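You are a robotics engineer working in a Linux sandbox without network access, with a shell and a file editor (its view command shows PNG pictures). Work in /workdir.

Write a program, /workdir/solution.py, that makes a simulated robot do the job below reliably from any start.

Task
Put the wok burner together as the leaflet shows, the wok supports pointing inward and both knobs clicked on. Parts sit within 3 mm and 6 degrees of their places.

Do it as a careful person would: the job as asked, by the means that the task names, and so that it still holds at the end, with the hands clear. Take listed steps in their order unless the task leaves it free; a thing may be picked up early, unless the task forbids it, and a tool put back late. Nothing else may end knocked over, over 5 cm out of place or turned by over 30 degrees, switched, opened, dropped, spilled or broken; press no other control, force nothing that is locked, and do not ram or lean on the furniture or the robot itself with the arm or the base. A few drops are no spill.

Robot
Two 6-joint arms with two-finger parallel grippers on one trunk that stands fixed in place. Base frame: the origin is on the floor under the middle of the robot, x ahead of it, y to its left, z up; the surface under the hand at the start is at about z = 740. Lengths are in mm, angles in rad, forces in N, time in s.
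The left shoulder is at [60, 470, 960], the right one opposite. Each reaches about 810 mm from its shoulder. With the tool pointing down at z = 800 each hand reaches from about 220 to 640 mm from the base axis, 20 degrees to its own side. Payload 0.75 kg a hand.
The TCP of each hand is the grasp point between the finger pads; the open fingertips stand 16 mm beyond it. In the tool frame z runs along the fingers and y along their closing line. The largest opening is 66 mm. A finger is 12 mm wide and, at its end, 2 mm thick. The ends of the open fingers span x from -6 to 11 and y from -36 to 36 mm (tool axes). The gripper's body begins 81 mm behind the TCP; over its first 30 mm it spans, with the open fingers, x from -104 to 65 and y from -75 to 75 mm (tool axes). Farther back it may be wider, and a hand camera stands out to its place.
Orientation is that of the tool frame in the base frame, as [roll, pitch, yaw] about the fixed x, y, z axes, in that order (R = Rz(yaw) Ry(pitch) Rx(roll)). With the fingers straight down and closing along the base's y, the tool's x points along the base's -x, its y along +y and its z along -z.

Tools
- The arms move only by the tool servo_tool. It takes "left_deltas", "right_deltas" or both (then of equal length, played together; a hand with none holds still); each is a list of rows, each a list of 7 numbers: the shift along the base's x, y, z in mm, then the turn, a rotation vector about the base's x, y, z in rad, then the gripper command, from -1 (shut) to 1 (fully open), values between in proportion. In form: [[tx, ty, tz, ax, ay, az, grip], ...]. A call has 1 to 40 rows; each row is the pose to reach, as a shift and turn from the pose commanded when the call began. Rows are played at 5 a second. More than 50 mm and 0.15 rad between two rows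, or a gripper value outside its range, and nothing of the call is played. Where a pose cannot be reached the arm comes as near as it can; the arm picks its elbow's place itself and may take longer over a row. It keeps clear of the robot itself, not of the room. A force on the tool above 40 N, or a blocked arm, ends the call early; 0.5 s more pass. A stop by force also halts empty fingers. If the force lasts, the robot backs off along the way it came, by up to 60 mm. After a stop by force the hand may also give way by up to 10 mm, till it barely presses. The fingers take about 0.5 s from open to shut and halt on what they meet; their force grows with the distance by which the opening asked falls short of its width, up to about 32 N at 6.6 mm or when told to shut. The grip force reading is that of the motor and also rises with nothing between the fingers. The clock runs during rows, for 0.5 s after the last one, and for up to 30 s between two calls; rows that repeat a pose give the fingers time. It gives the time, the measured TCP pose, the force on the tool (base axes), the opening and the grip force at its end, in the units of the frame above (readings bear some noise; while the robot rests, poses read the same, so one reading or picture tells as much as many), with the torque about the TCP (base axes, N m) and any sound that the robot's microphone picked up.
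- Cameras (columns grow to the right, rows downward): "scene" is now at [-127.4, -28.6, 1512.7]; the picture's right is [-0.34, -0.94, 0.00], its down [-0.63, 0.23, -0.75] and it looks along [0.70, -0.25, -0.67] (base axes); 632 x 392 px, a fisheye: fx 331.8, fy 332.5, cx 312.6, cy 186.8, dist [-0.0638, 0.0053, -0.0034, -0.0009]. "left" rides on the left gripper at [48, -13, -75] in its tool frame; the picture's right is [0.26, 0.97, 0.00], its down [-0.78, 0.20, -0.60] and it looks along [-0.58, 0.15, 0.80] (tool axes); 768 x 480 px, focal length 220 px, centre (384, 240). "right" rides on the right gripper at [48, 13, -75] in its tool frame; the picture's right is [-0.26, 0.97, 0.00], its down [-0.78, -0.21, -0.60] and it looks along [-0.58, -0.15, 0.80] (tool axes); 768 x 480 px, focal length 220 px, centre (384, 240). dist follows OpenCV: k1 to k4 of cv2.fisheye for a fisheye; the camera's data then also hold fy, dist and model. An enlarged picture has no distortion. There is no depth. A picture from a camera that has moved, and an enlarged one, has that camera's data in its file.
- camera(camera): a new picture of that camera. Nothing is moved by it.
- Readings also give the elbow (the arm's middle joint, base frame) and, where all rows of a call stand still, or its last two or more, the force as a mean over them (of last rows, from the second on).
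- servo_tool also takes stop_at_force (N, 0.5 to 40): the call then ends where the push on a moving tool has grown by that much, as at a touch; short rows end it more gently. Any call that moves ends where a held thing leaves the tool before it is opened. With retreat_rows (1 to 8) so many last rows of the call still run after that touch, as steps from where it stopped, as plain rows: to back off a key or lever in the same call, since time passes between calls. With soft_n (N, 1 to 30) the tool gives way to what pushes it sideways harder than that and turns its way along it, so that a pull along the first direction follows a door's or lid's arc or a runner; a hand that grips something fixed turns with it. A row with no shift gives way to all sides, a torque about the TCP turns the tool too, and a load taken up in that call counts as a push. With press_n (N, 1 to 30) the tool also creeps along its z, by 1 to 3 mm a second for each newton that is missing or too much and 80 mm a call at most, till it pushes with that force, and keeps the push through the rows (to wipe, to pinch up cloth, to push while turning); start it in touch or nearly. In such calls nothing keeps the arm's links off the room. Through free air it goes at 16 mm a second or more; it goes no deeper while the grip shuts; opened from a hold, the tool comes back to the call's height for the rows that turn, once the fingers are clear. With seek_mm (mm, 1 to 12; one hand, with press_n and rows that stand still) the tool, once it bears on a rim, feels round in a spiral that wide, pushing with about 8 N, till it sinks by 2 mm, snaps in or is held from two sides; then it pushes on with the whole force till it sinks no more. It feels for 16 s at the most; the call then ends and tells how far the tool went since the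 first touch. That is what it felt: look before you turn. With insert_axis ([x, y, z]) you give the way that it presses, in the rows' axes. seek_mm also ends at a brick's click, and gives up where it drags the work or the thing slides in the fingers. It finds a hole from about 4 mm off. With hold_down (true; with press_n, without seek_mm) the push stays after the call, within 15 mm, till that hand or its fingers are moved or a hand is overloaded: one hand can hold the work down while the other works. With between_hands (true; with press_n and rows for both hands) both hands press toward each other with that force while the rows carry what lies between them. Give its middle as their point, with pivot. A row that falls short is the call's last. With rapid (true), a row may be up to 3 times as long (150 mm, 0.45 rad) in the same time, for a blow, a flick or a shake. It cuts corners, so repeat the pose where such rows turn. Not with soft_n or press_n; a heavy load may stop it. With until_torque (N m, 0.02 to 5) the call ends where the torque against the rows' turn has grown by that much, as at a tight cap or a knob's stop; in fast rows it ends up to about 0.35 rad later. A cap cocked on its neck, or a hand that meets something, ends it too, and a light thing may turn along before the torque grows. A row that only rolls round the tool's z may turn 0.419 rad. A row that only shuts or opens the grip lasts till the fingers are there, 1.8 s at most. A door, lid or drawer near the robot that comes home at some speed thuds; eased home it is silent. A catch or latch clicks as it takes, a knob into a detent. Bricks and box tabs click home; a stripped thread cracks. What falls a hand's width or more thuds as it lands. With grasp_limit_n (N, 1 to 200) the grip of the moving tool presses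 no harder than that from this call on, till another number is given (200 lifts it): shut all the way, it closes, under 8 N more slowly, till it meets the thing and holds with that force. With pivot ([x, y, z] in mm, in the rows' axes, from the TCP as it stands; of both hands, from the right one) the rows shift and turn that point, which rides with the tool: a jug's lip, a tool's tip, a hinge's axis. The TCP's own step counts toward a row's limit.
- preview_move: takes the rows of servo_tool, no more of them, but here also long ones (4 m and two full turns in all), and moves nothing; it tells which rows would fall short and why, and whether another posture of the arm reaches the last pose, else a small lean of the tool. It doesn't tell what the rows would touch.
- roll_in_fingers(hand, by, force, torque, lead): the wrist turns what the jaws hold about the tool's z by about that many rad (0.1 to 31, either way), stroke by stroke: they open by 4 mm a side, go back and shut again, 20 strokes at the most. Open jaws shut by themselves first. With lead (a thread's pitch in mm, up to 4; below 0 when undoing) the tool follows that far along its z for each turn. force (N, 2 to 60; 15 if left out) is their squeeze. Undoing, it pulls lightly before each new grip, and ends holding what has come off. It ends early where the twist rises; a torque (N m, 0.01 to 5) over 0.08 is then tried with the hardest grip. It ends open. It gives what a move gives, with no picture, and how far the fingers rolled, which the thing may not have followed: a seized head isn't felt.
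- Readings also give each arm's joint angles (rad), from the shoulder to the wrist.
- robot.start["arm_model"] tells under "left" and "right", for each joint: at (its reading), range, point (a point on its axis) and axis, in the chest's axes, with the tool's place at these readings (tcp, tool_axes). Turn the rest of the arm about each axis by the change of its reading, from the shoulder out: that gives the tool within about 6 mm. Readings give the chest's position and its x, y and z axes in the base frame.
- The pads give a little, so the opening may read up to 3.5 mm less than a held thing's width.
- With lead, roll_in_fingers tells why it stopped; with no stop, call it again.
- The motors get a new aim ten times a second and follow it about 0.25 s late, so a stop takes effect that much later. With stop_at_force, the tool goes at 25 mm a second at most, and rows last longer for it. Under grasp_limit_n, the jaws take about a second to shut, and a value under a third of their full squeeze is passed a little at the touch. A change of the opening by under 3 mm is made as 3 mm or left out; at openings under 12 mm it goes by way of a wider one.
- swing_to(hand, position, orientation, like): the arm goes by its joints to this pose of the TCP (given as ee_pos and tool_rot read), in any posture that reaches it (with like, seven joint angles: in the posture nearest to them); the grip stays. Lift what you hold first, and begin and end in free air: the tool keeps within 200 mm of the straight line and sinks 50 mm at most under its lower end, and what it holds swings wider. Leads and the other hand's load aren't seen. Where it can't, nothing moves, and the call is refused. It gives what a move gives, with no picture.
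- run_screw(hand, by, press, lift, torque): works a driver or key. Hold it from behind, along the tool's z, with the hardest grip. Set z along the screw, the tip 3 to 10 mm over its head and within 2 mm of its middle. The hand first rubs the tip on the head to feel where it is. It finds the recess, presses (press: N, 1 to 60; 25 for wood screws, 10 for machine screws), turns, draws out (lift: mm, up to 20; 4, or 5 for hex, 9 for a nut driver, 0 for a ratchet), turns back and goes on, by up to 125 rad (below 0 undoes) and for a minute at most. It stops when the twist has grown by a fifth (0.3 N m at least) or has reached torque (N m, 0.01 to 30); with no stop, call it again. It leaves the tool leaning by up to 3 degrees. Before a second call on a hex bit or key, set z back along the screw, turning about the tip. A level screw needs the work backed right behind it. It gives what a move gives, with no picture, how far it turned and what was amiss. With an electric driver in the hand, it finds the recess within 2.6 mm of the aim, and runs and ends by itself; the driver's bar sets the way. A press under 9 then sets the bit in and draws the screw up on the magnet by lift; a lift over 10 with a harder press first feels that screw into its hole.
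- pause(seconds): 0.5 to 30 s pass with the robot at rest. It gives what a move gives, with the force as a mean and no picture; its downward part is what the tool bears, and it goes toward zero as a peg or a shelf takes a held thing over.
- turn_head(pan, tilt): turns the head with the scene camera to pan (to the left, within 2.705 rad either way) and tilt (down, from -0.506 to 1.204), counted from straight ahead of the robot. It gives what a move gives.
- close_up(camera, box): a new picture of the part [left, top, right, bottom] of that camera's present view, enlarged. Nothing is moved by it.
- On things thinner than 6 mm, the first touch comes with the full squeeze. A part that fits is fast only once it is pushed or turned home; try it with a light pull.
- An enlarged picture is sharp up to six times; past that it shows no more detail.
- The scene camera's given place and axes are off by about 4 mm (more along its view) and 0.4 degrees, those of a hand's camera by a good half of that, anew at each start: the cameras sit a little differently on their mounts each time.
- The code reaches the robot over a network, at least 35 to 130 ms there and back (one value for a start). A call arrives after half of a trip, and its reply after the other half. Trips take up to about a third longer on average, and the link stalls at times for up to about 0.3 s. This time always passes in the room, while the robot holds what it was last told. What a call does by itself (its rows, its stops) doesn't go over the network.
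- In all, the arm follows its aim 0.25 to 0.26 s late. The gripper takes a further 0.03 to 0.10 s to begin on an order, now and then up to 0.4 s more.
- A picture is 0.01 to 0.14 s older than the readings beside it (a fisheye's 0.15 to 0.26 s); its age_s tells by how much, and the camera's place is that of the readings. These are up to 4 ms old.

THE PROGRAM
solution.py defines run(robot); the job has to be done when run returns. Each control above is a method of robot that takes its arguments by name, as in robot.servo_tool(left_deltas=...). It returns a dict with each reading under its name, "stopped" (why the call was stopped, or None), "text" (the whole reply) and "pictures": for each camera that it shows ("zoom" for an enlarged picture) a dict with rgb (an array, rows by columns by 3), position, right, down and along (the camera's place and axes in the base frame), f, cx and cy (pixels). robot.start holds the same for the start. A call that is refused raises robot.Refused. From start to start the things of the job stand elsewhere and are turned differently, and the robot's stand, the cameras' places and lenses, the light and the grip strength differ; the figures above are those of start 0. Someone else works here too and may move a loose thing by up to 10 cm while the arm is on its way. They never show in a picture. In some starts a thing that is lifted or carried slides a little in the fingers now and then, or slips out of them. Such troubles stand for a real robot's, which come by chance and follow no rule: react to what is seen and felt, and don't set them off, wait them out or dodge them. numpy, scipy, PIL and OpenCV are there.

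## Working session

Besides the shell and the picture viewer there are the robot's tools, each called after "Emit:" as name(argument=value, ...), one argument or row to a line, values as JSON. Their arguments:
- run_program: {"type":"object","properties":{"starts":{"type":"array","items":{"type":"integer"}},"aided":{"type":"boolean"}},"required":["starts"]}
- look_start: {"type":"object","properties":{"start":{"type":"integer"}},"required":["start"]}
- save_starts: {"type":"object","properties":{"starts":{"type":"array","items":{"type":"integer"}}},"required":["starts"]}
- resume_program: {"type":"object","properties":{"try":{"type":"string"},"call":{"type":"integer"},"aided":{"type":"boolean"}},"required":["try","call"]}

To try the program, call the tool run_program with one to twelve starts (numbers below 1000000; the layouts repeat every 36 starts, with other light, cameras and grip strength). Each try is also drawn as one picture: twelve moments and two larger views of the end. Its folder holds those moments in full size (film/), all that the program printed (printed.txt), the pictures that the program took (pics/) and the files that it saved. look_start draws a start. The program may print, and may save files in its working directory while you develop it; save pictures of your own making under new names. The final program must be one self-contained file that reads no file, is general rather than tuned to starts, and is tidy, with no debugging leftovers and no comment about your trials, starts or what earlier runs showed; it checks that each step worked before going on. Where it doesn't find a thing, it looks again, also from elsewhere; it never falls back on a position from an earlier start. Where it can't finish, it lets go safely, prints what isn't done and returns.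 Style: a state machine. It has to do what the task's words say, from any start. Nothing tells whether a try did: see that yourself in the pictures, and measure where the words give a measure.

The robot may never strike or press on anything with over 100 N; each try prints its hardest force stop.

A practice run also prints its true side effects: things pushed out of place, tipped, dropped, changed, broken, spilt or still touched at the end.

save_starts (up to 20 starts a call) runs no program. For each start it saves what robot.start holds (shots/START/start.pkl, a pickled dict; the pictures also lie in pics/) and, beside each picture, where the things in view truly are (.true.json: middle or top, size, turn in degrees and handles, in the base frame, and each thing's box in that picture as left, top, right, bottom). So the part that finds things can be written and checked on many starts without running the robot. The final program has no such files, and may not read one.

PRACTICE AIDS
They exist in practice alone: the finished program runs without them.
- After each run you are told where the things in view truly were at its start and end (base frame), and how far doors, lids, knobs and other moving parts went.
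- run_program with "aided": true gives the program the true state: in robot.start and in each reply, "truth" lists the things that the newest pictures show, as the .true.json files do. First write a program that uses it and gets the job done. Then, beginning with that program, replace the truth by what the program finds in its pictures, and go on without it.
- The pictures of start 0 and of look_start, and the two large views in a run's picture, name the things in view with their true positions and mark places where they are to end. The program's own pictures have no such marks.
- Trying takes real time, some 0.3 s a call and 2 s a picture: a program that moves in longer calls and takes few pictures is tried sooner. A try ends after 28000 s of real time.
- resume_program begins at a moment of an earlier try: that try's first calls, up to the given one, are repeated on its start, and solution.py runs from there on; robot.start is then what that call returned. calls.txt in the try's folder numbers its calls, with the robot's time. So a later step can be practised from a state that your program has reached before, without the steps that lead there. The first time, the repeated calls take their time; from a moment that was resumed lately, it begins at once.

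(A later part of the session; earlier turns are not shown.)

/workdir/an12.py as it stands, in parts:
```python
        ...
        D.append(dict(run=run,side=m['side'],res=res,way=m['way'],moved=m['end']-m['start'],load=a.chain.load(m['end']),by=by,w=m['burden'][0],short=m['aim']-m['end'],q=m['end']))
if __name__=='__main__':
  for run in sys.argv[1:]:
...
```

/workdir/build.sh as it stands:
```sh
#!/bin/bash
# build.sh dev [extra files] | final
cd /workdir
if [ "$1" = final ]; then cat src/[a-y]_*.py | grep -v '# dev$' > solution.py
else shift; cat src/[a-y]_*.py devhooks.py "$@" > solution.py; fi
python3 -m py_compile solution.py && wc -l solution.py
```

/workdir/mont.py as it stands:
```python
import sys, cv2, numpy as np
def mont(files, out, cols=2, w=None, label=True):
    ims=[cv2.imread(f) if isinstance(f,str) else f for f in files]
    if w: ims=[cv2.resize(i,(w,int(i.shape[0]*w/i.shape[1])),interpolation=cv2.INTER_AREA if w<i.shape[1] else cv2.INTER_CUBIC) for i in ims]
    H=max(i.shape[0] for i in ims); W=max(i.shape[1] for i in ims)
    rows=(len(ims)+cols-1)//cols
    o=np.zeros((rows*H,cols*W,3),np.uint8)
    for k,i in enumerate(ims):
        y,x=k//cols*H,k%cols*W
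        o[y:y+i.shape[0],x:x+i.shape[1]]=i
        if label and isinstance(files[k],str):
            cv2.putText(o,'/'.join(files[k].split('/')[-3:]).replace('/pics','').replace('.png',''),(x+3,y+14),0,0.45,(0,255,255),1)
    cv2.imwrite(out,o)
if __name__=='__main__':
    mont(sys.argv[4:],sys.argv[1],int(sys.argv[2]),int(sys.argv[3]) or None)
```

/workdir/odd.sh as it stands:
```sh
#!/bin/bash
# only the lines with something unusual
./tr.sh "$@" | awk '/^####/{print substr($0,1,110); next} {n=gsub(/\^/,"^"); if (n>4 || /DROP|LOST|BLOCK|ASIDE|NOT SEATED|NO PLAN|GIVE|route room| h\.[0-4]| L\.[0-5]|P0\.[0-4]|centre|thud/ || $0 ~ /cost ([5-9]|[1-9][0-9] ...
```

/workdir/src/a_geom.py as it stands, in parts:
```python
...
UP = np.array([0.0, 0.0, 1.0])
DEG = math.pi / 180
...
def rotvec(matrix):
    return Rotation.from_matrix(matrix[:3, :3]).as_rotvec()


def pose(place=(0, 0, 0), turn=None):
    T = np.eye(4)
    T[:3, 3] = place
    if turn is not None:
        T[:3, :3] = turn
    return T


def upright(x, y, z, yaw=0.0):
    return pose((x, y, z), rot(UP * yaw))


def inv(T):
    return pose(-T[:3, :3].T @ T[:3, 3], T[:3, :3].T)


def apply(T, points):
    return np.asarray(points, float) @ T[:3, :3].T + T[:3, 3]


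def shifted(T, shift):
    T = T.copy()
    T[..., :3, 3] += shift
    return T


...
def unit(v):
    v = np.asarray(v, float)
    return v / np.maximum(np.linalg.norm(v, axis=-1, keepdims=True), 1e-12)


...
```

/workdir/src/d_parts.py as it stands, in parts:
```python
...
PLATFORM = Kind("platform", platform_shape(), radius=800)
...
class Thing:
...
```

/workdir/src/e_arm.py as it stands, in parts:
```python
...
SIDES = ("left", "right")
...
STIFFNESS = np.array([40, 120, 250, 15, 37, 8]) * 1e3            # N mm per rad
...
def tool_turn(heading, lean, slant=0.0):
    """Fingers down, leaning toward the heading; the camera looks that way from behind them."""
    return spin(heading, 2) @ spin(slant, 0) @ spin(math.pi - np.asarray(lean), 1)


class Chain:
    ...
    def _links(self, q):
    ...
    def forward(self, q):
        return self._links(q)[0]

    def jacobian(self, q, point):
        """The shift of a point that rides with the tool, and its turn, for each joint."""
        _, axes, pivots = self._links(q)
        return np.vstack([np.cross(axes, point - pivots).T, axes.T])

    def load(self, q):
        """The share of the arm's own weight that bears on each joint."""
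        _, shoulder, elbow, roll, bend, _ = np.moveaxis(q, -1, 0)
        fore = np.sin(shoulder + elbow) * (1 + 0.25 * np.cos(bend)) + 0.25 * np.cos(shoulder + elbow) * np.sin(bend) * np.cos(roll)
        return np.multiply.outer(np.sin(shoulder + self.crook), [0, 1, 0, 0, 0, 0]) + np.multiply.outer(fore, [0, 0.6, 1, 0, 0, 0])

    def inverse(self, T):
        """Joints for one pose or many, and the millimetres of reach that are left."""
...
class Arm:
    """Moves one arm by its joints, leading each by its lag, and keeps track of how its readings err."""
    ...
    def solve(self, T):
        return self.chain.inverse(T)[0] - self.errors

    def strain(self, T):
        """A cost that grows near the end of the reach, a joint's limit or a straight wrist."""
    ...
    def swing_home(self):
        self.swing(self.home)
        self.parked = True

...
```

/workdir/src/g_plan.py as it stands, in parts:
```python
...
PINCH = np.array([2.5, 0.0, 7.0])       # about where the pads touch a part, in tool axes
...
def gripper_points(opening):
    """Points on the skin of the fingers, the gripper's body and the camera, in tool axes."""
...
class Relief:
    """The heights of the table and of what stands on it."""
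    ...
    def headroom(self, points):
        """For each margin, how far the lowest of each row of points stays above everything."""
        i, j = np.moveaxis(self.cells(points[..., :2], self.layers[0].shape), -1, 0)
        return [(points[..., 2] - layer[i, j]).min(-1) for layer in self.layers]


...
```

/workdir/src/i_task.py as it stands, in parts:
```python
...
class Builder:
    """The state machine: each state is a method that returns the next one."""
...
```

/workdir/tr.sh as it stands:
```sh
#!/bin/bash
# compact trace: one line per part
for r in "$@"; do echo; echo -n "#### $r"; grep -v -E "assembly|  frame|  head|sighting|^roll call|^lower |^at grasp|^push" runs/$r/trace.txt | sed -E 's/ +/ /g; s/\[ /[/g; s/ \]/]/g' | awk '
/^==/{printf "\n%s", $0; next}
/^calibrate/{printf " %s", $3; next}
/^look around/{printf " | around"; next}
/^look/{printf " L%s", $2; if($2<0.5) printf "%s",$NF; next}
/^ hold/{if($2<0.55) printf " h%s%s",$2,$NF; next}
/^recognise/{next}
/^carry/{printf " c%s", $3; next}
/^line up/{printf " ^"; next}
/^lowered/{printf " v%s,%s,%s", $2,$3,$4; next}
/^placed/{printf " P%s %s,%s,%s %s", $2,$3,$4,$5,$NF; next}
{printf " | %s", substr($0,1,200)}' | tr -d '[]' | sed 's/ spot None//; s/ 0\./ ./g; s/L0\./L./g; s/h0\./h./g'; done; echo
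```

```bash
cd /workdir && for s in 9 1 5; do grep -E "^(==|TRIAL|DROP|BLOCK|!!|PUT)" runs/021_start$s/trace.txt | cut -c1-170; done; ./odd.sh 021_start13
```

```text
== red knob left [413.8 485.6] seat 0 spot None lean 0.00 cost 0.13
TRIAL -0.4,0.3,12.7 -0.5,0.0,2.4 | seen [-0.6  0.4  2. ] tilt 1.2 F 4 0
TRIAL -0.2,-0.8,12.5 -1.2,-0.0,3.3 | seen [-0.6  0.4  3. ] tilt 0.1 F 4 0
TRIAL 0.5,-0.4,12.9 1.3,-0.2,11.6 2.4,-0.1,10.8 4.2,0.3,9.2 5.3,0.2,7.4 | seen [ 0.3  0.  10.5] tilt 31.4 F 25 0
PUT ASIDE [ 334.7 -137.2]
!! left hand out of reach, approached as far as the arm can: row 21 (row 21: joint 2 at its end (1 is at the shoulder); short by 11.0 mm and 0.017 rad)
BLOCKED set_down out of reach
PUT ASIDE [ 334.7 -137.2]
!! left hand out of reach, approached as far as the arm can: row 35 (row 35: joint 2 at its end (1 is at the shoulder); short by 23.0 mm and 0.035 rad)
BLOCKED set_down out of reach
PUT ASIDE [ 334.7 -137.2]
!! left hand out of reach, approached as far as the arm can: row 35 (row 35: joint 2 at its end (1 is at the shoulder); short by 23.0 mm and 0.035 rad)
BLOCKED set_down out of reach
PUT ASIDE [ 334.7 -137.2]
!! left hand out of reach, approached as far as the arm can: row 35 (row 35: joint 2 at its end (1 is at the shoulder); short by 12.0 mm and 0.017 rad)
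BLOCKED set_down out of reach
!! left hand out of reach, approached as far as the arm can: row 4 (row 4: the arm is stretched; short by 11.0 mm and 0.017 rad)
BLOCKED abandon out of reach
== red knob left [458.4 321.6] seat 0 spot None lean 20.00 cost 1.31
TRIAL 0.3,0.2,11.6 1.7,-2.2,10.8 2.6,-5.1,9.2 3.3,-6.8,6.8 | seen [-0.   0.2 10.2] tilt 31.9 F 12 0
PUT ASIDE [261.  160.7]
== red knob left [261.  160.7] seat 0 spot None lean 15.00 cost 0.82
TRIAL 0.0,1.0,12.5 1.3,-2.2,12.5 2.5,-3.3,11.2 3.6,-4.0,9.7 5.3,-6.4,6.7 | seen [ 4.1 -6.1  6.6] tilt 1.6 F 16 0
PUT ASIDE [242.3 -19.6]
!! left hand out of reach, approached as far as the arm can: row 15 (row 15: the arm would meet the robot's body; short by 6.0 mm and 0.0 rad)
BLOCKED set_down out of reach
PUT ASIDE [242.3 -19.6]
!! left hand out of reach, approached as far as the arm can: row 32 (row 32: the arm would meet the robot's body; short by 22.0 mm and 0.017 rad)
BLOCKED set_down out of reach
PUT ASIDE [242.3 -19.6]
!! left hand out of reach, approached as far as the arm can: row 32 (row 32: the arm would meet the robot's body; short by 20.0 mm and 0.017 rad)
BLOCKED set_down out of reach
!! left hand out of reach, approached as far as the arm can: row 8 (row 8: the arm would meet the robot's body; short by 5.0 mm and 0.0 rad)
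!! heard: thud
!! heard: thud
BLOCKED abandon fell short
== red knob left [514.5 351.8] seat 0 spot None lean 10.00 cost 0.13
TRIAL -0.6,-0.7,11.6 -0.8,-1.1,3.6 | seen [-0.  -0.5  4.3] tilt 0.1 F 5 0
TRIAL 1.3,1.3,12.8 2.6,1.8,11.7 3.1,2.1,11.2 4.0,2.6,10.1 5.4,3.2,8.6 | seen [ 1.2  1.2 10.8] tilt 21.6 F 22 0
PUT ASIDE [241.1   0. ]
!! left hand out of reach, approached as far as the arm can: row 25 (row 25: the arm would meet the robot's body; short by 9.0 mm and 0.0 rad)
BLOCKED set_down out of reach
PUT ASIDE [241.1   0. ]
!! left hand out of reach, approached as far as the arm can: row 27 (row 27: the arm would meet the robot's body; short by 9.0 mm and 0.0 rad)
BLOCKED set_down out of reach
PUT ASIDE [241.1   0. ]
!! left hand out of reach, approached as far as the arm can: row 26 (row 26: the arm would meet the robot's body; short by 7.0 mm and 0.0 rad)
BLOCKED set_down out of reach
PUT ASIDE [241.1   0. ]
!! left hand out of reach, approached as far as the arm can: row 27 (row 27: the arm would meet the robot's body; short by 8.0 mm and 0.0 rad)
BLOCKED set_down out of reach
!! left hand out of reach, approached as far as the arm can: row 6 (row 6: the arm would meet the robot's body; short by 6.0 mm and 0.017 rad)
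BLOCKED abandon fell short
#### 021_start13 | frame .71 556.9 -100.8 -0.16 | leaflet .51 258.8 37.2 -5.86 #1 .85 .83 .88 .88
== wind ring left 654.9 117.2 seat None spot 489.5 99.4 lean 40.00 cost 14.02 L.64 L.67 | set down 1. 1.7 .4
== wind ring right 489.5 99.4 seat 0 lean 55.00 cost 8.27 L.81 L.90 c1.00 ^ ^ ^ ^ v0.3,2.6,5.6 ^ v1.6,3.3,6.3 ^ ^ v2.3,3.,7.1 ^ ^ v0.9,4.8,7.8 ^ ^ v-1.5,3.9,7.6 ^ ^ v2.1,2.3,8. ^ v0.1,5.,8. ^ ^ v0.1,2.,7.9 | PUT ASIDE 594.1 -320.9 | set down 1.7 4. 9.3
== wok support right 742.5 -543.9 seat None spot 416.6 -260.4 lean 45.00 cost 16.39 L.97 L1.00 | set down . -2.2 -0.6
== wok support right 416.6 -260.4 seat 0 lean 50.00 cost 7.37 L.97 L1.00 c2.17 ^ ^ ^ v1.2,-1.,-0.3 P0.90 .5,-0.9,-0.7 #168
== black knob left 478. 232.2 seat 0 lean 40.00 cost 3.73 L.74 L.59 c1.13 ^ ^ v-0.2,0.5,4.3 P0.60 .3,1.1,0.4 #185 | !! heard: snap
```

```bash
cd /workdir && awk '/^== wind ring right/,/^== wok/' runs/021_start13/trace.txt | grep -E "^(==|line up|lower|placed|at grasp|carry|set|PUT|  hold|centre)" | sed -E 's/ +/ /g; s/ turn 0.00//; s/gap [0-9.]+//; s/\[ /[/g; s/ \]/]/g; s/line up/^/; s/hold/h/' | cut -c1-70 | grep -v "^ h 0.[6-9]" | tr '\n' ';' | sed 's/;lowered/\nLOWERED/g'; ls runs/021_start13/v | sed -n 105,125p | tr '\n' ' '
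```

```text
== wind ring right [489.5 99.4] seat 0 spot None lean 55.00 cost 8.27;at grasp [-1.7 -0.7 -0.7];carry cost 1.00;^ [2.5 -5. 26.7] tilt 0.95;^ [-0.9 1.9 15.1] tilt 0.53;^ [-0.7 2.2 14.3] tilt 0.56;^ [-0.2 1.3 12.5] tilt 0.76;lower 3 [1. 0.8 4.4];lower -2.59 [1.3 0.3 3.7];lower -3.00 [1.2 0.4 3.7]
LOWERED [0.3 2.6 5.6] tilt 1.84;^ [-0.7 -0.9 9.7] tilt 0.59;lower 3 [1.1 0.2 6.1];lower -0.95 [1.6 0.2 4.4];lower -2.65 [2. 1.2 4.7]
LOWERED [1.6 3.3 6.3] tilt 1.93;^ [0. 2.8 13.3] tilt 0.82;^ [1.2 -0. 11.7] tilt 0.57;lower 3 [1.5 -0. 6.7];lower -0.30 [2.4 0.9 6.1];lower -0.94 [2.6 1.4 6.1]
LOWERED [2.3 3. 7.1] tilt 1.98;^ [-0.2 2. 12.9] tilt 0.86;^ [0.2 1.2 13.5] tilt 0.20;lower 3 [1.4 3.5 7.9];lower 0.94 [1.1 3.2 7.]
LOWERED [0.9 4.8 7.8] tilt 1.79;^ [1.2 4.2 12.8] tilt 0.64;^ [-0.3 0.4 12.9] tilt 0.21;lower 3 [-0.7 1.3 7.1];lower 0.14 [-0.8 2.8 7.2];lower 0.14 [-0.7 2.5 7.]
LOWERED [-1.5 3.9 7.6] tilt 2.04;^ [-0.4 2.4 10.9] tilt 0.77;^ [-0.8 -0. 13.8] tilt 0.18;lower 3 [2.4 0.4 7.5];lower 0.52 [2.6 1.1 7.3]
LOWERED [2.1 2.3 8.] tilt 1.57;^ [1.2 0.9 12.2] tilt 0.76;lower 3 [0.7 2.8 7.];lower 0.05 [0.7 4.3 7.2];lower 0.05 [0.8 3.4 6.8]
LOWERED [0.1 5. 8.] tilt 1.80;^ [-0.2 2.5 10.7] tilt 0.45;^ [-0.1 -0.2 14.] tilt 0.13;lower 3 [0.7 1. 8.3];lower 1.29 [0.9 0.8 7.8]
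LOWERED [0.1 2. 7.9] tilt 2.00;PUT ASIDE [594.1 -320.9];set down [1.7 4. 9.3];== wind ring right [594.1 -320.9] seat 0 spot None lean 10.00 cost 0.0;at grasp [0.2 -0.1 1.1];carry cost 0.04;^ [-1.3 0.6 29.1] tilt 0.19;^ [0. -1. 10.3] tilt 0.43;lower 3 [-0.5 -0.9 1.5];lower -3.00 [0.6 1.2 1.3]
LOWERED [1. 0.3 0.1] tilt 0.38;placed 0.85 [1. 0.3 0.6] [-0.1 0.3 -0.] #127;== wok support right [633.2 -518.4] seat 3 spot None lean 25.00 cost 3;105_hold.jpg 106_hold.jpg 107_hold.jpg 108_hold.jpg 109_hold.jpg 110_hold.jpg 111_hold.jpg 112_hold.jpg 113_hold.jpg 114_hold.jpg 115_hold.jpg 116_hold.jpg 117_hold.jpg 118_hold.jpg 119_hold.jpg 120_look.jpg 121_look.jpg 122_hold.jpg 123_wide.jpg 124_hold.jpg 125_hold.jpg 
```

```bash
cd /workdir && python3 mont.py v/m.png 2 768 runs/021_start13/v/{098,117,118,119}_*.jpg; grep -E "#(97|98|99|100|101|102|116|117|118|119)$" runs/021_start13/trace.txt | cut -c1-150
```

```text
  hold 0.83 gap 2.70 [ 0.3 -0.1  0.3] [-0.4  0.4 -0.4] #97
  hold 0.85 gap 2.70 [0.6 0.  0.3] [-0.4  0.4 -0.5] #98
  hold 0.74 gap 2.40 [-0.6  1.1  2.4] [1.4 0.6 0.1] #99
  hold 0.85 gap 2.40 [ 0.8 -1.  -1.6] [-1.4 -0.2 -0.4] #100
  hold 0.66 gap 2.40 [-0.3  1.   2. ] [1.2 0.2 0.1] #101
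  hold 0.88 gap 2.40 [ 0.6 -0.8 -1.3] [-1.3  0.3 -0.5] #102
  hold 0.86 gap 2.40 [ 0.4 -0.5 -1.3] [-0.8 -0.2 -0.2] #116
  hold 0.85 gap 2.40 [-0.  -0.2 -0.3] [-0.3  0.   0. ] #117
  hold 0.72 gap 2.40 [-0.8  0.4  1.1] [0.8 0.5 0.3] #118
  hold 0.61 gap 2.40 [ 0.7 -0.4  0.1] [ 0.4 -0.2 -0.3] #119
```

View /workdir/v/m.png

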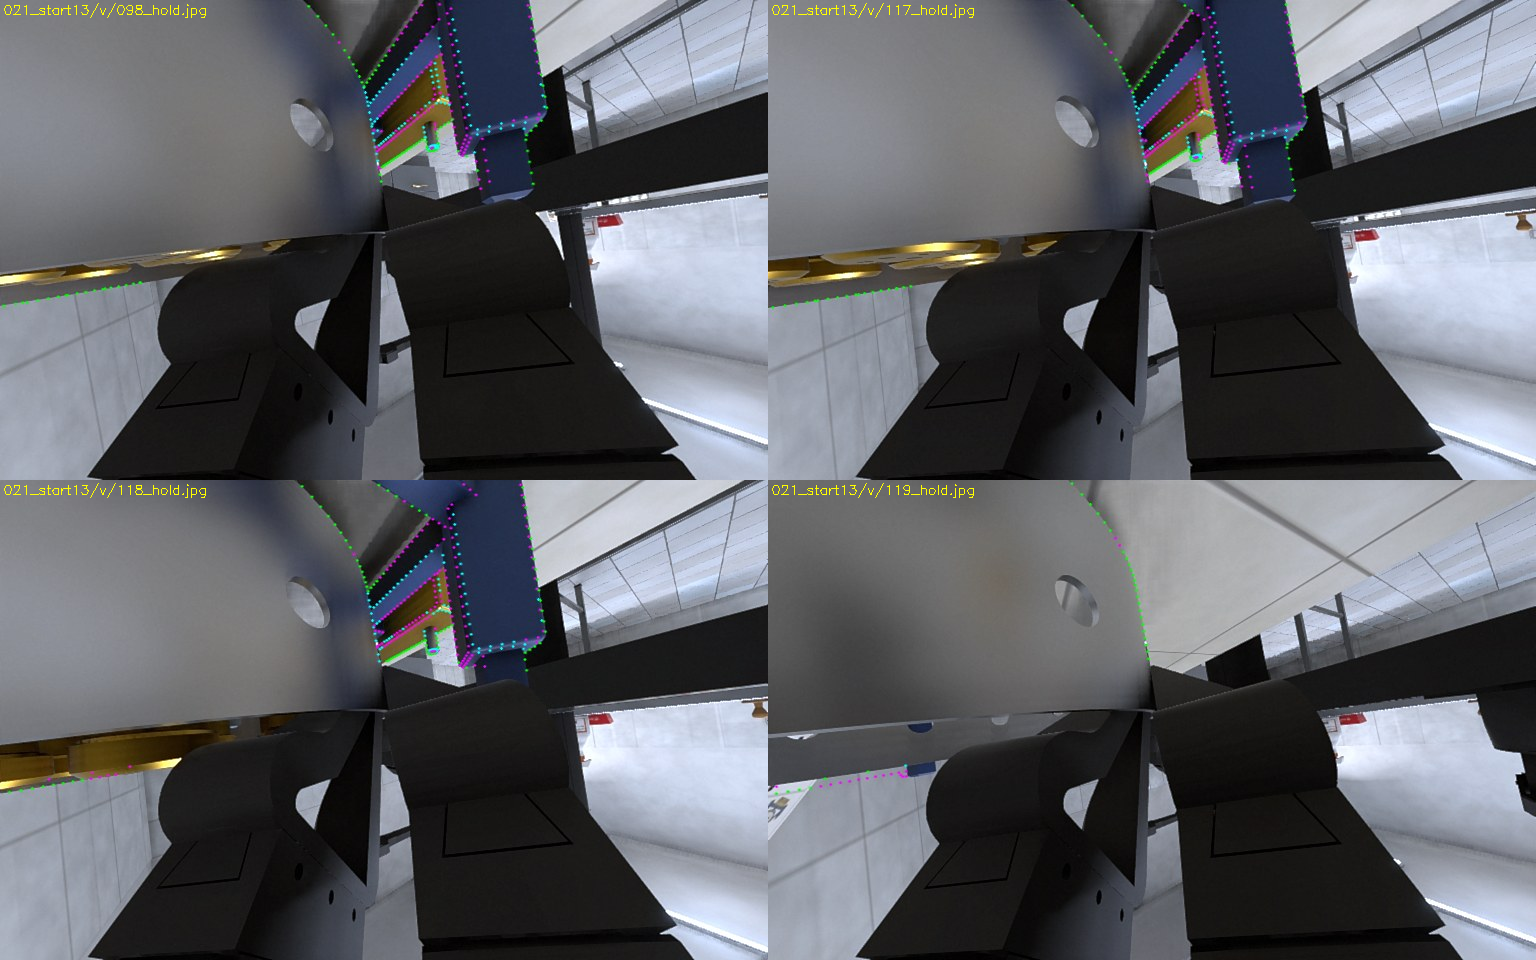

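```bash
cd /workdir && cat > exp6.py <<'E'
def run(robot):
    b = Builder(robot); rng = np.random.default_rng(1); out = []
    for arm in b.arms: arm.swing_home()
    relief = Relief([b.scene.platform])
    while len(out) < 700:
        arm = b.arms[len(out) % 2]; s = np.sign(arm.chain.shoulder[1])
        p = np.array([rng.uniform(195, 400), s * rng.uniform(-200, 640), rng.uniform(750, 830)])
        d = p - arm.chain.shoulder
        T = pose(p, tool_turn(math.atan2(d[1], d[0]) + rng.uniform(-1.6, 1.6), rng.uniform(-25, 60) * DEG))
        if not np.isfinite(arm.strain(T)) or not np.isfinite(arm.strain(shifted(T, UP * 50))): continue
        pts = apply(T, gripper_points(40))
        room = relief.headroom(pts)[0]
        near = pts[pts[:, 0] < 205]
        if room < 1 or not len(near) or near[:, 2].min() > 841 + 45: continue
        O = arm.chain.forward(arm.command)
        rows = [[*(X[:3, 3] - O[:3, 3]).tolist(), *rotvec(X @ inv(O)).tolist(), 0.2] for X in (shifted(T, UP * 150), T)]
        try: r = robot.preview_move(**{arm.side + "_deltas": rows})["text"]
        except robot.Refused as e: r = 'refused ' + str(e)
        out.append((arm.side, T, r))
    pickle.dump(out, open('prev.pkl', 'wb'))
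E
./build.sh dev exp6.py
```

```text
2082 solution.py
```

Emit:
run_program(
  starts=[5],
  aided=true,
)

```text
start 5: the program ran to its end; ended at 51 s after 702 calls; force stops 0; side effects: none; picture: runs/022_start5/film.png
truly, at the start (base frame, mm): enamel drip pan middle [479.0, -324.0, 749.0], turned -86.0 degrees; burner head middle [279.0, 147.0, 767.0], turned 88.0 degrees; small flame cap middle [240.0, -362.0, 752.0], turned 67.0 degrees; small flame cap middle [310.0, -479.0, 752.0], turned -134.0 degrees; small flame cap middle [282.0, -277.0, 752.0], turned -28.0 degrees; small flame cap middle [325.0, 49.0, 752.0], turned 47.0 degrees; small flame cap middle [512.0, -550.0, 752.0], turned -145.0 degrees; small flame cap middle [218.0, -174.0, 752.0], turned -127.0 degrees; large flame cap middle [387.0, -501.0, 752.0], turned -157.0 degrees; wind ring middle [496.0, 127.0, 770.0], turned -99.0 degrees; wok support middle [345.0, -398.0, 757.0], turned -79.0 degrees; wok support middle [586.0, -485.0, 757.0], turned -79.0 degrees; wok support middle [668.0, 195.0, 757.0], turned 178.0 degrees; wok support middle [479.0, 289.0, 757.0], turned 2.0 degrees; red valve knob middle [513.0, 363.0, 751.0], turned 25.0 degrees; black valve knob middle [359.0, 250.0, 751.0], turned -174.0 degrees
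truly, at the end (base frame, mm): enamel drip pan middle [479.0, -324.0, 749.0], turned -86.0 degrees; burner head middle [279.0, 147.0, 767.0], turned 88.0 degrees; small flame cap middle [240.0, -362.0, 752.0], turned 67.0 degrees; small flame cap middle [310.0, -479.0, 752.0], turned -134.0 degrees; small flame cap middle [282.0, -277.0, 752.0], turned -28.0 degrees; small flame cap middle [325.0, 49.0, 752.0], turned 47.0 degrees; small flame cap middle [512.0, -550.0, 752.0], turned -145.0 degrees; small flame cap middle [218.0, -174.0, 752.0], turned -127.0 degrees; large flame cap middle [387.0, -501.0, 752.0], turned -157.0 degrees; wind ring middle [496.0, 127.0, 770.0], turned -99.0 degrees; wok support middle [345.0, -398.0, 757.0], turned -79.0 degrees; wok support middle [586.0, -485.0, 757.0], turned -79.0 degrees; wok support middle [668.0, 195.0, 757.0], turned 178.0 degrees; wok support middle [479.0, 289.0, 757.0], turned 2.0 degrees; red valve knob middle [513.0, 363.0, 751.0], turned 25.0 degrees; black valve knob middle [359.0, 250.0, 751.0], turned -174.0 degrees
```

```bash
cd /workdir && cat > an15.py <<'E'
from dev import *
import re
D=pickle.load(open('runs/022_start5/prev.pkl','rb'))
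s=pickle.load(open('shots/5/start.pkl','rb'))
class R: start=s
arms={k:Arm(R,k) for k in SIDES}
bad=np.array(["robot's body" in r for _,_,r in D])
print(collections.Counter(re.sub(r'[-\d.]+','N',r)[:200] for _,_,r in D).most_common(6))
def dist(P):  # to the platform's edge
    dx,dz=P[...,0]-183,P[...,2]-841
    return np.where((dx>0)&(dz>0),np.hypot(dx,dz),np.maximum(dx,dz))
relief=Relief([Thing(PLATFORM,upright(0,0,740))])
rows=[]
for (side,T,r),b in zip(D,bad):
    a=arms[side]; q=a.chain.inverse(T)[0]; _,ax,piv=a.chain._links(q); el,wr=piv[2],piv[3]
    fore=dist(wr+np.linspace(0,1,20)[:,None]*(el-wr)).min()
    G=gripper_points(40); dg=dist(apply(T,G)); h=relief.headroom(apply(T,G))
    rows.append((b,dg.min(),fore,dist(wr),*G[dg.argmin()],*T[:3,3],*h,float(re.findall(r'short by ([\d.]+) mm',r)[-1]) if b else 0))
rows=np.array(rows)
if __name__=='__main__':
  print(bad.sum())
  for lo in range(0,50,5):
    m=(rows[:,1]>=lo)&(rows[:,1]<lo+5); print(lo,m.sum(),int(rows[m,0].sum()),end=' | ')
  np.set_printoptions(precision=0)
  print(); B=rows[bad]; print(B[np.argsort(-B[:,1])][:22])
E
python3 an15.py
```

```text
[('every row is in reach', 640), ("right hand would fall short: row N (row N: the arm would meet the robot's body; short by N mm and N rad; no clear posture reaches the last pose from here; it does with the tool turned by [N, N, N] rad", 25), ("left hand would fall short: row N (row N: the arm would meet the robot's body; short by N mm and N rad; no clear posture reaches the last pose from here; it does with the tool turned by [N, N, N] rad ", 22), ('left hand would fall short: row N (row N: the arm is stretched; short by N mm and N rad; another posture of the arm reaches the last pose)', 5), ('right hand would fall short: row N (row N: the arm is stretched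; short by N mm and N rad; another posture of the arm reaches the last pose)', 4), ('right hand would fall short: row N (row N: joint N at its end (N is at the shoulder); short by N mm and N rad; another posture of the arm reaches the last pose)', 1)]
48
0 88 27 | 5 110 18 | 10 98 3 | 15 116 0 | 20 122 0 | 25 74 0 | 30 49 0 | 35 21 0 | 40 21 0 | 45 1 0 | 
[[   1.   11.  159.  159.  -14.   44.  -45.  229.    2.  787.   26.   24.   24.    3.]
 [   1.   10.  145.  145.  -14.  -44.  -45.  228.   86.  775.   13.   12.   12.   16.]
 [   1.   10.  146.  146.   32.   44.  -56.  238.   14.  792.   17.   17.    2.   10.]
 [   1.   10.  154.  154.  -14.  -44.  -45.  220.  259.  779.   17.   17.  -15.   19.]
 [   1.    9.  146.  146.  -14.  -44.  -45.  236.   17.  782.   12.   12.  -12.    8.]
 [   1.    9.  150.  150.   53.    0.  -68.  241. -498.  792.    9.    9.    1.   31.]
 [   1.    9.  133.  133.   32.   44.  -68.  244. -385.  798.   13.   13.   -3.   27.]
 [   1.    9.  150.  150.  -14.  -44.  -45.  233.  275.  778.   15.   13.  -16.   17.]
 [   1.    8.  151.  151.   18.  -75.  -78.  223.  267.  796.   18.    8.  -11.    6.]
 [   1.    8.  163.  163.  -14.   44.  -45.  234.  510.  798.   31.   31.   -4.   26.]
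 [   1.    8.  164.  164.  -12.  -40.  -34.  217. -136.  805.   28.   28.  -44.    9.]
 [   1.    8.  172.  172.  -12.  -40.  -34.  220.  327.  806.   37.   11.  -10.    5.]
 [   1.    7.  147.  147.   32.  -44.  -56.  243. -454.  796.   20.   20.  -15.   26.]
 [   1.    7.  141.  141.    9.  -44.  -45.  229.  156.  815.   23.   18.  -11.    6.]
 [   1.    7.  181.  181.   18.  -36.  -24.  226. -485.  819.   16.    5.   -4.   24.]
 [   1.    7.  133.  133.   18.   60.  -78.  234.   25.  787.    7.    7.  -29.   27.]
 [   1.    6.  139.  139.    9.  -44.  -45.  229.   68.  804.   16.    8.  -19.   16.]
 [   1.    6.  149.  149.    0.   75.  -78.  221. -206.  780.   15.    5.    5.   17.]
 [   1.    6.  177.  177.   18.  -36.  -24.  229. -446.  812.    6.   -4.  -13.   21.]
 [   1.    5.  146.  146.   32.  -44.  -56.  239. -576.  778.   13.  -21.  -21.   20.]
 [   1.    5.  168.  168.  -12.  -40.  -34.  228.  135.  813.   10.    1.   -8.    8.]
 [   1.    5.  190.  190.    4.  -33.  -15.  220.  458.  829.   10.    1.  -13.   27.]]
```

```bash
cd /workdir && cat > an16.py <<'E'
from dev import *
s=pickle.load(open('shots/5/start.pkl','rb'))
class R: start=s
arms={k:Arm(R,k) for k in SIDES}
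for run in ('021_start9','021_start1','021_start5','020_start9','020_start0'):
    L=pickle.load(open(f'runs/{run}/log.pkl','rb'))['moves']
    L=[m for m in L if 'lower' in m['by'][1:2] and m['burden'][0]==0.1]
    m=L[0]; a=arms[m['side']]; q=m['end']; T=a.chain.forward(q); p=apply(T,PINCH)-UP*12
    J=a.chain.jacobian(q,p)[:3]; C=J@np.diag(1/STIFFNESS)@J.T
    rad=unit((p-a.chain.shoulder)*[1,1,0]); B=np.array([rad,np.cross(UP,rad),UP])
    dq=np.linalg.solve(a.chain.jacobian(q,p),[0,0,-9,0,0,0])
    print(run,m['side'],q,'F for 9mm (rad,tan,z)',B@np.linalg.solve(C,[0,0,-9.]),'disp for 4N',B@C@[0,0,-4.],'dq',dq*1e3,'k',1/np.diag(B@C@B.T))
    if run.startswith('021'):
        for m in L[:9]: print('    moved',(m['end']-m['start'])*1e3,'short',(m['aim']-m['end'])*1e3,'lat',B@J@(m['end']-m['aim']))
E
python3 an16.py | cut -c1-260
```

```text
021_start9 left [-0.91  0.84  1.11 -0.04  1.2  -0.01] F for 9mm (rad,tan,z) [ 2.43 -0.03 -4.35] disp for 4N [ -4.45   0.33 -10.76] dq [ -0.    13.91   5.28  -0.29 -19.18   0.82] k [0.5  0.1  0.37]
    moved [ -1.18   6.76   7.04   0.67 -13.04  -2.36] short [ -0.88   5.62   5.84   1.51 -12.48  -0.08] lat [0.2  0.13 4.68]
    moved [ -2.43  15.43   6.92   5.01 -22.36  -3.51] short [ 1.9  -1.84  1.46 -3.87 -0.63  3.51] lat [ 0.   -0.23 -0.61]
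    moved [ -3.46   5.08   9.8    3.1  -13.    -4.15] short [ 3.46  6.74  3.23 -3.1  -6.2   4.15] lat [ 0.88 -1.23  4.5 ]
    moved [  1.56  14.51   5.24  -0.35 -15.7    2.09] short [ 1.97  0.36  0.45 -2.89 -1.09  2.51] lat [-0.04 -0.47  0.3 ]
    moved [ -3.24   5.01   1.61   6.88 -10.03  -6.72] short [ -1.18   8.16   1.84   3.58 -10.63  -1.66] lat [-0.26 -0.13  4.96]
    moved [ -1.68  -0.63   5.96   5.69 -12.23  -3.78] short [ 0.97 16.89 -1.65 -2.14 -8.98  2.51] lat [ 0.44 -0.11  8.63]
    moved [ -0.51  -0.8    4.61   1.35 -11.78  -0.86] short [ 0.51 27.64 -4.06 -3.53 -9.68  3.14] lat [ 1.38  0.43 13.73]
    moved [ 2.1   5.65 -5.02 -4.36 -4.72  3.09] short [ -1.09  32.19   3.51   0.79 -17.22   0.14] lat [ 3.06  0.41 18.3 ]
    moved [ -1.38  -0.52   8.19   3.49 -17.55   0.42] short [  0.38  43.16  -3.64  -2.97 -11.69  -0.42] lat [ 3.8   0.43 22.17]
021_start1 left [-1.23  0.92  0.99  0.08  0.9  -0.1 ] F for 9mm (rad,tan,z) [ 3.79  0.03 -4.02] disp for 4N [ -6.8   -0.36 -15.39] dq [ -0.    13.74   4.71   1.2  -18.39  -1.93] k [0.56 0.09 0.26]
    moved [  0.82   2.94  20.07  -4.03 -27.55  -0.71] short [  0.21   3.22   6.93  -0.81 -11.22   2.59] lat [0.37 0.1  3.71]
    moved [  0.84   1.21   4.15   2.3  -19.37   0.23] short [-0.84  9.85  5.24 -2.91 -2.15  1.6 ] lat [2.9  0.98 7.86]
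    moved [  0.87   3.71   2.16  -1.29 -20.38   7.17] short [-1.41 15.8   5.56 -1.36  6.1  -5.9 ] lat [ 5.72  0.97 12.2 ]
    moved [ 0.46  7.53 -4.77  1.1  -7.68 -1.63] short [-1.65 18.2  12.29 -2.21  1.89 -4.23] lat [ 7.34  1.27 15.78]
    moved [  1.41  -1.69  23.71  -4.82 -20.61   0.3 ] short [ -1.41  16.72 -17.57   1.06   2.07  -0.3 ] lat [-2.08  0.72  4.42]
    moved [ -0.64  12.49 -23.92   0.6    6.61  -1.77] short [ -0.43  11.51   9.28   0.6  -14.71   0.59] lat [1.79 0.28 9.45]
    moved [ -0.58  -0.94   8.46   6.19 -17.46  -2.97] short [ 0.05 21.49  3.73 -5.1  -9.17  2.42] lat [ 3.01  0.88 14.16]
    moved [  1.29  -1.69  10.21   0.11 -18.3    3.6 ] short [-1.29 32.54 -4.2  -3.94 -2.47 -2.49] lat [ 3.87  1.45 18.71]
    moved [ 0.7  10.62 -8.94  1.2  -9.72 -2.4 ] short [-1.78 31.59  6.58 -4.68 -4.05 -0.72] lat [ 6.7   1.83 21.78]
021_start5 left [-1.17  0.82  1.14 -0.05  0.96 -0.04] F for 9mm (rad,tan,z) [ 3.29 -0.03 -4.25] disp for 4N [ -5.91   0.28 -13.03] dq [  0.    13.87   5.57  -0.7  -19.41   1.23] k [0.52 0.09 0.31]
    moved [ -0.95   2.84   8.16   4.34 -11.67  -0.19] short [ 0.33  4.21  4.55 -2.07 -9.76 -1.38] lat [0.1  0.13 3.47]
    moved [ -1.06  12.48   3.55   2.05 -13.99  -1.66] short [ 1.06 -0.5   3.63 -3.66 -6.19  0.48] lat [-0.24  0.01  0.58]
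    moved [  1.81   5.58   9.62  -2.24 -19.06   7.21] short [-1.81  7.9   0.54  2.82  0.94 -7.21] lat [1.73 0.6  4.81]
    moved [ -0.45   1.25   2.31   0.81 -10.66  -2.27] short [-0.67 14.4   0.89  2.36  1.19 -5.09] lat [2.99 0.04 8.7 ]
    moved [-1.75  0.77  0.64  5.51 -4.35 -4.69] short [ 1.15 23.19  2.95 -3.08 -6.72 -0.53] lat [ 3.41 -0.09 14.08]
    moved [ 1.54  1.21  2.3  -4.21 -8.99 -3.34] short [-1.04 31.8   2.38  1.48 -9.74  2.8 ] lat [ 4.05  0.32 18.79]
    moved [ -1.1    2.95   0.41   2.79 -10.03   2.66] short [  0.59  38.94   3.76  -1.61 -11.47  -0.31] lat [ 5.32 -0.04 23.28]
020_start9 left [-0.91  0.84  1.11 -0.04  1.2  -0.36] F for 9mm (rad,tan,z) [ 2.45 -0.03 -4.33] disp for 4N [ -4.49   0.37 -10.86] dq [ -0.    13.79   5.51  -0.31 -19.28   0.85] k [0.5  0.1  0.37]
020_start0 left [-1.15  0.95  0.92  0.17  1.09 -0.51] F for 9mm (rad,tan,z) [ 3.12  0.08 -3.91] disp for 4N [ -6.04  -1.13 -14.04] dq [  0.    13.28   5.2    1.67 -18.2   -3.6 ] k [0.53 0.09 0.28]
```

```bash
cd /workdir && ls && wc -l src/*.py && cat build.sh && cat src/a_geom.py
```

```text
__pycache__
an1.py
an10.py
an11.py
an12.py
an13.py
an14.py
an15.py
an16.py
an2.py
an3.py
an4.py
an5.py
an6.py
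an7.py
an8.py
an9.py
armerr.pkl
build.sh
cmp.py
dev.py
devhooks.py
ed.py
exp.py
exp2.py
exp3.py
exp4.py
exp5.py
exp6.py
exp_photo.py
fing.py
fing2.py
fitlib.py
frame0.py
frame1.py
frame2.py
head.txt
i_task_old.py
lib0.py
mont.py
obs6.pkl
odd.sh
parts1.py
pics
runs
shots
solution.py
src
start0
sub.py
t1.py
t10.py
t11.py
t12.py
t13.py
t14.py
t2.py
t2a.txt
t2b.txt
t3.txt
t4.py
t5.py
t5a.txt
t5b.txt
t6.py
t7.py
t8.py
t9.py
tr.sh
truthscene.py
v
    85 src/a_geom.py
   122 src/b_shape.py
   246 src/c_vision.py
   174 src/d_parts.py
   266 src/e_arm.py
   121 src/f_eyes.py
   252 src/g_plan.py
   166 src/h_scene.py
   594 src/i_task.py
  2026 total
#!/bin/bash
# build.sh dev [extra files] | final
cd /workdir
if [ "$1" = final ]; then cat src/[a-y]_*.py | grep -v '# dev$' > solution.py
else shift; cat src/[a-y]_*.py devhooks.py "$@" > solution.py; fi
python3 -m py_compile solution.py && wc -l solution.py
import collections
import contextlib
import dataclasses
import functools
import itertools
import math

import cv2
import numpy as np
from scipy.spatial import ConvexHull
from scipy.spatial.transform import Rotation

cv2.setNumThreads(1)

UP = np.array([0.0, 0.0, 1.0])
DEG = math.pi / 180


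# ---------------------------------------------------------------- rigid motions

def rot(vector):
    return cv2.Rodrigues(np.asarray(vector, float))[0]


def rotvec(matrix):
    return Rotation.from_matrix(matrix[:3, :3]).as_rotvec()


def pose(place=(0, 0, 0), turn=None):
    T = np.eye(4)
    T[:3, 3] = place
    if turn is not None:
        T[:3, :3] = turn
    return T


def upright(x, y, z, yaw=0.0):
    return pose((x, y, z), rot(UP * yaw))


def inv(T):
    return pose(-T[:3, :3].T @ T[:3, 3], T[:3, :3].T)


def apply(T, points):
    return np.asarray(points, float) @ T[:3, :3].T + T[:3, 3]


def shifted(T, shift):
    T = T.copy()
    T[..., :3, 3] += shift
    return T


def twist(pivot, shift, turn):
    """The motion that turns about the pivot and then shifts."""
    R = rot(turn)
    return pose(pivot - R @ pivot + shift, R)


def norm(v):
    return float(np.linalg.norm(v))


def unit(v):
    v = np.asarray(v, float)
    return v / np.maximum(np.linalg.norm(v, axis=-1, keepdims=True), 1e-12)


def wrap(angle, period=2 * math.pi):
    return (angle + period / 2) % period - period / 2


def yaw_of(T):
    return math.atan2(T[1, 0] - T[0, 1], T[0, 0] + T[1, 1])


def angle_between(a, b):
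    return math.atan2(norm(np.cross(a, b)), float(np.dot(a, b)))


def turn_onto(a, b):
    """The shortest rotation vector that takes direction a onto b."""
    return unit(np.cross(a, b)) * angle_between(a, b)
```

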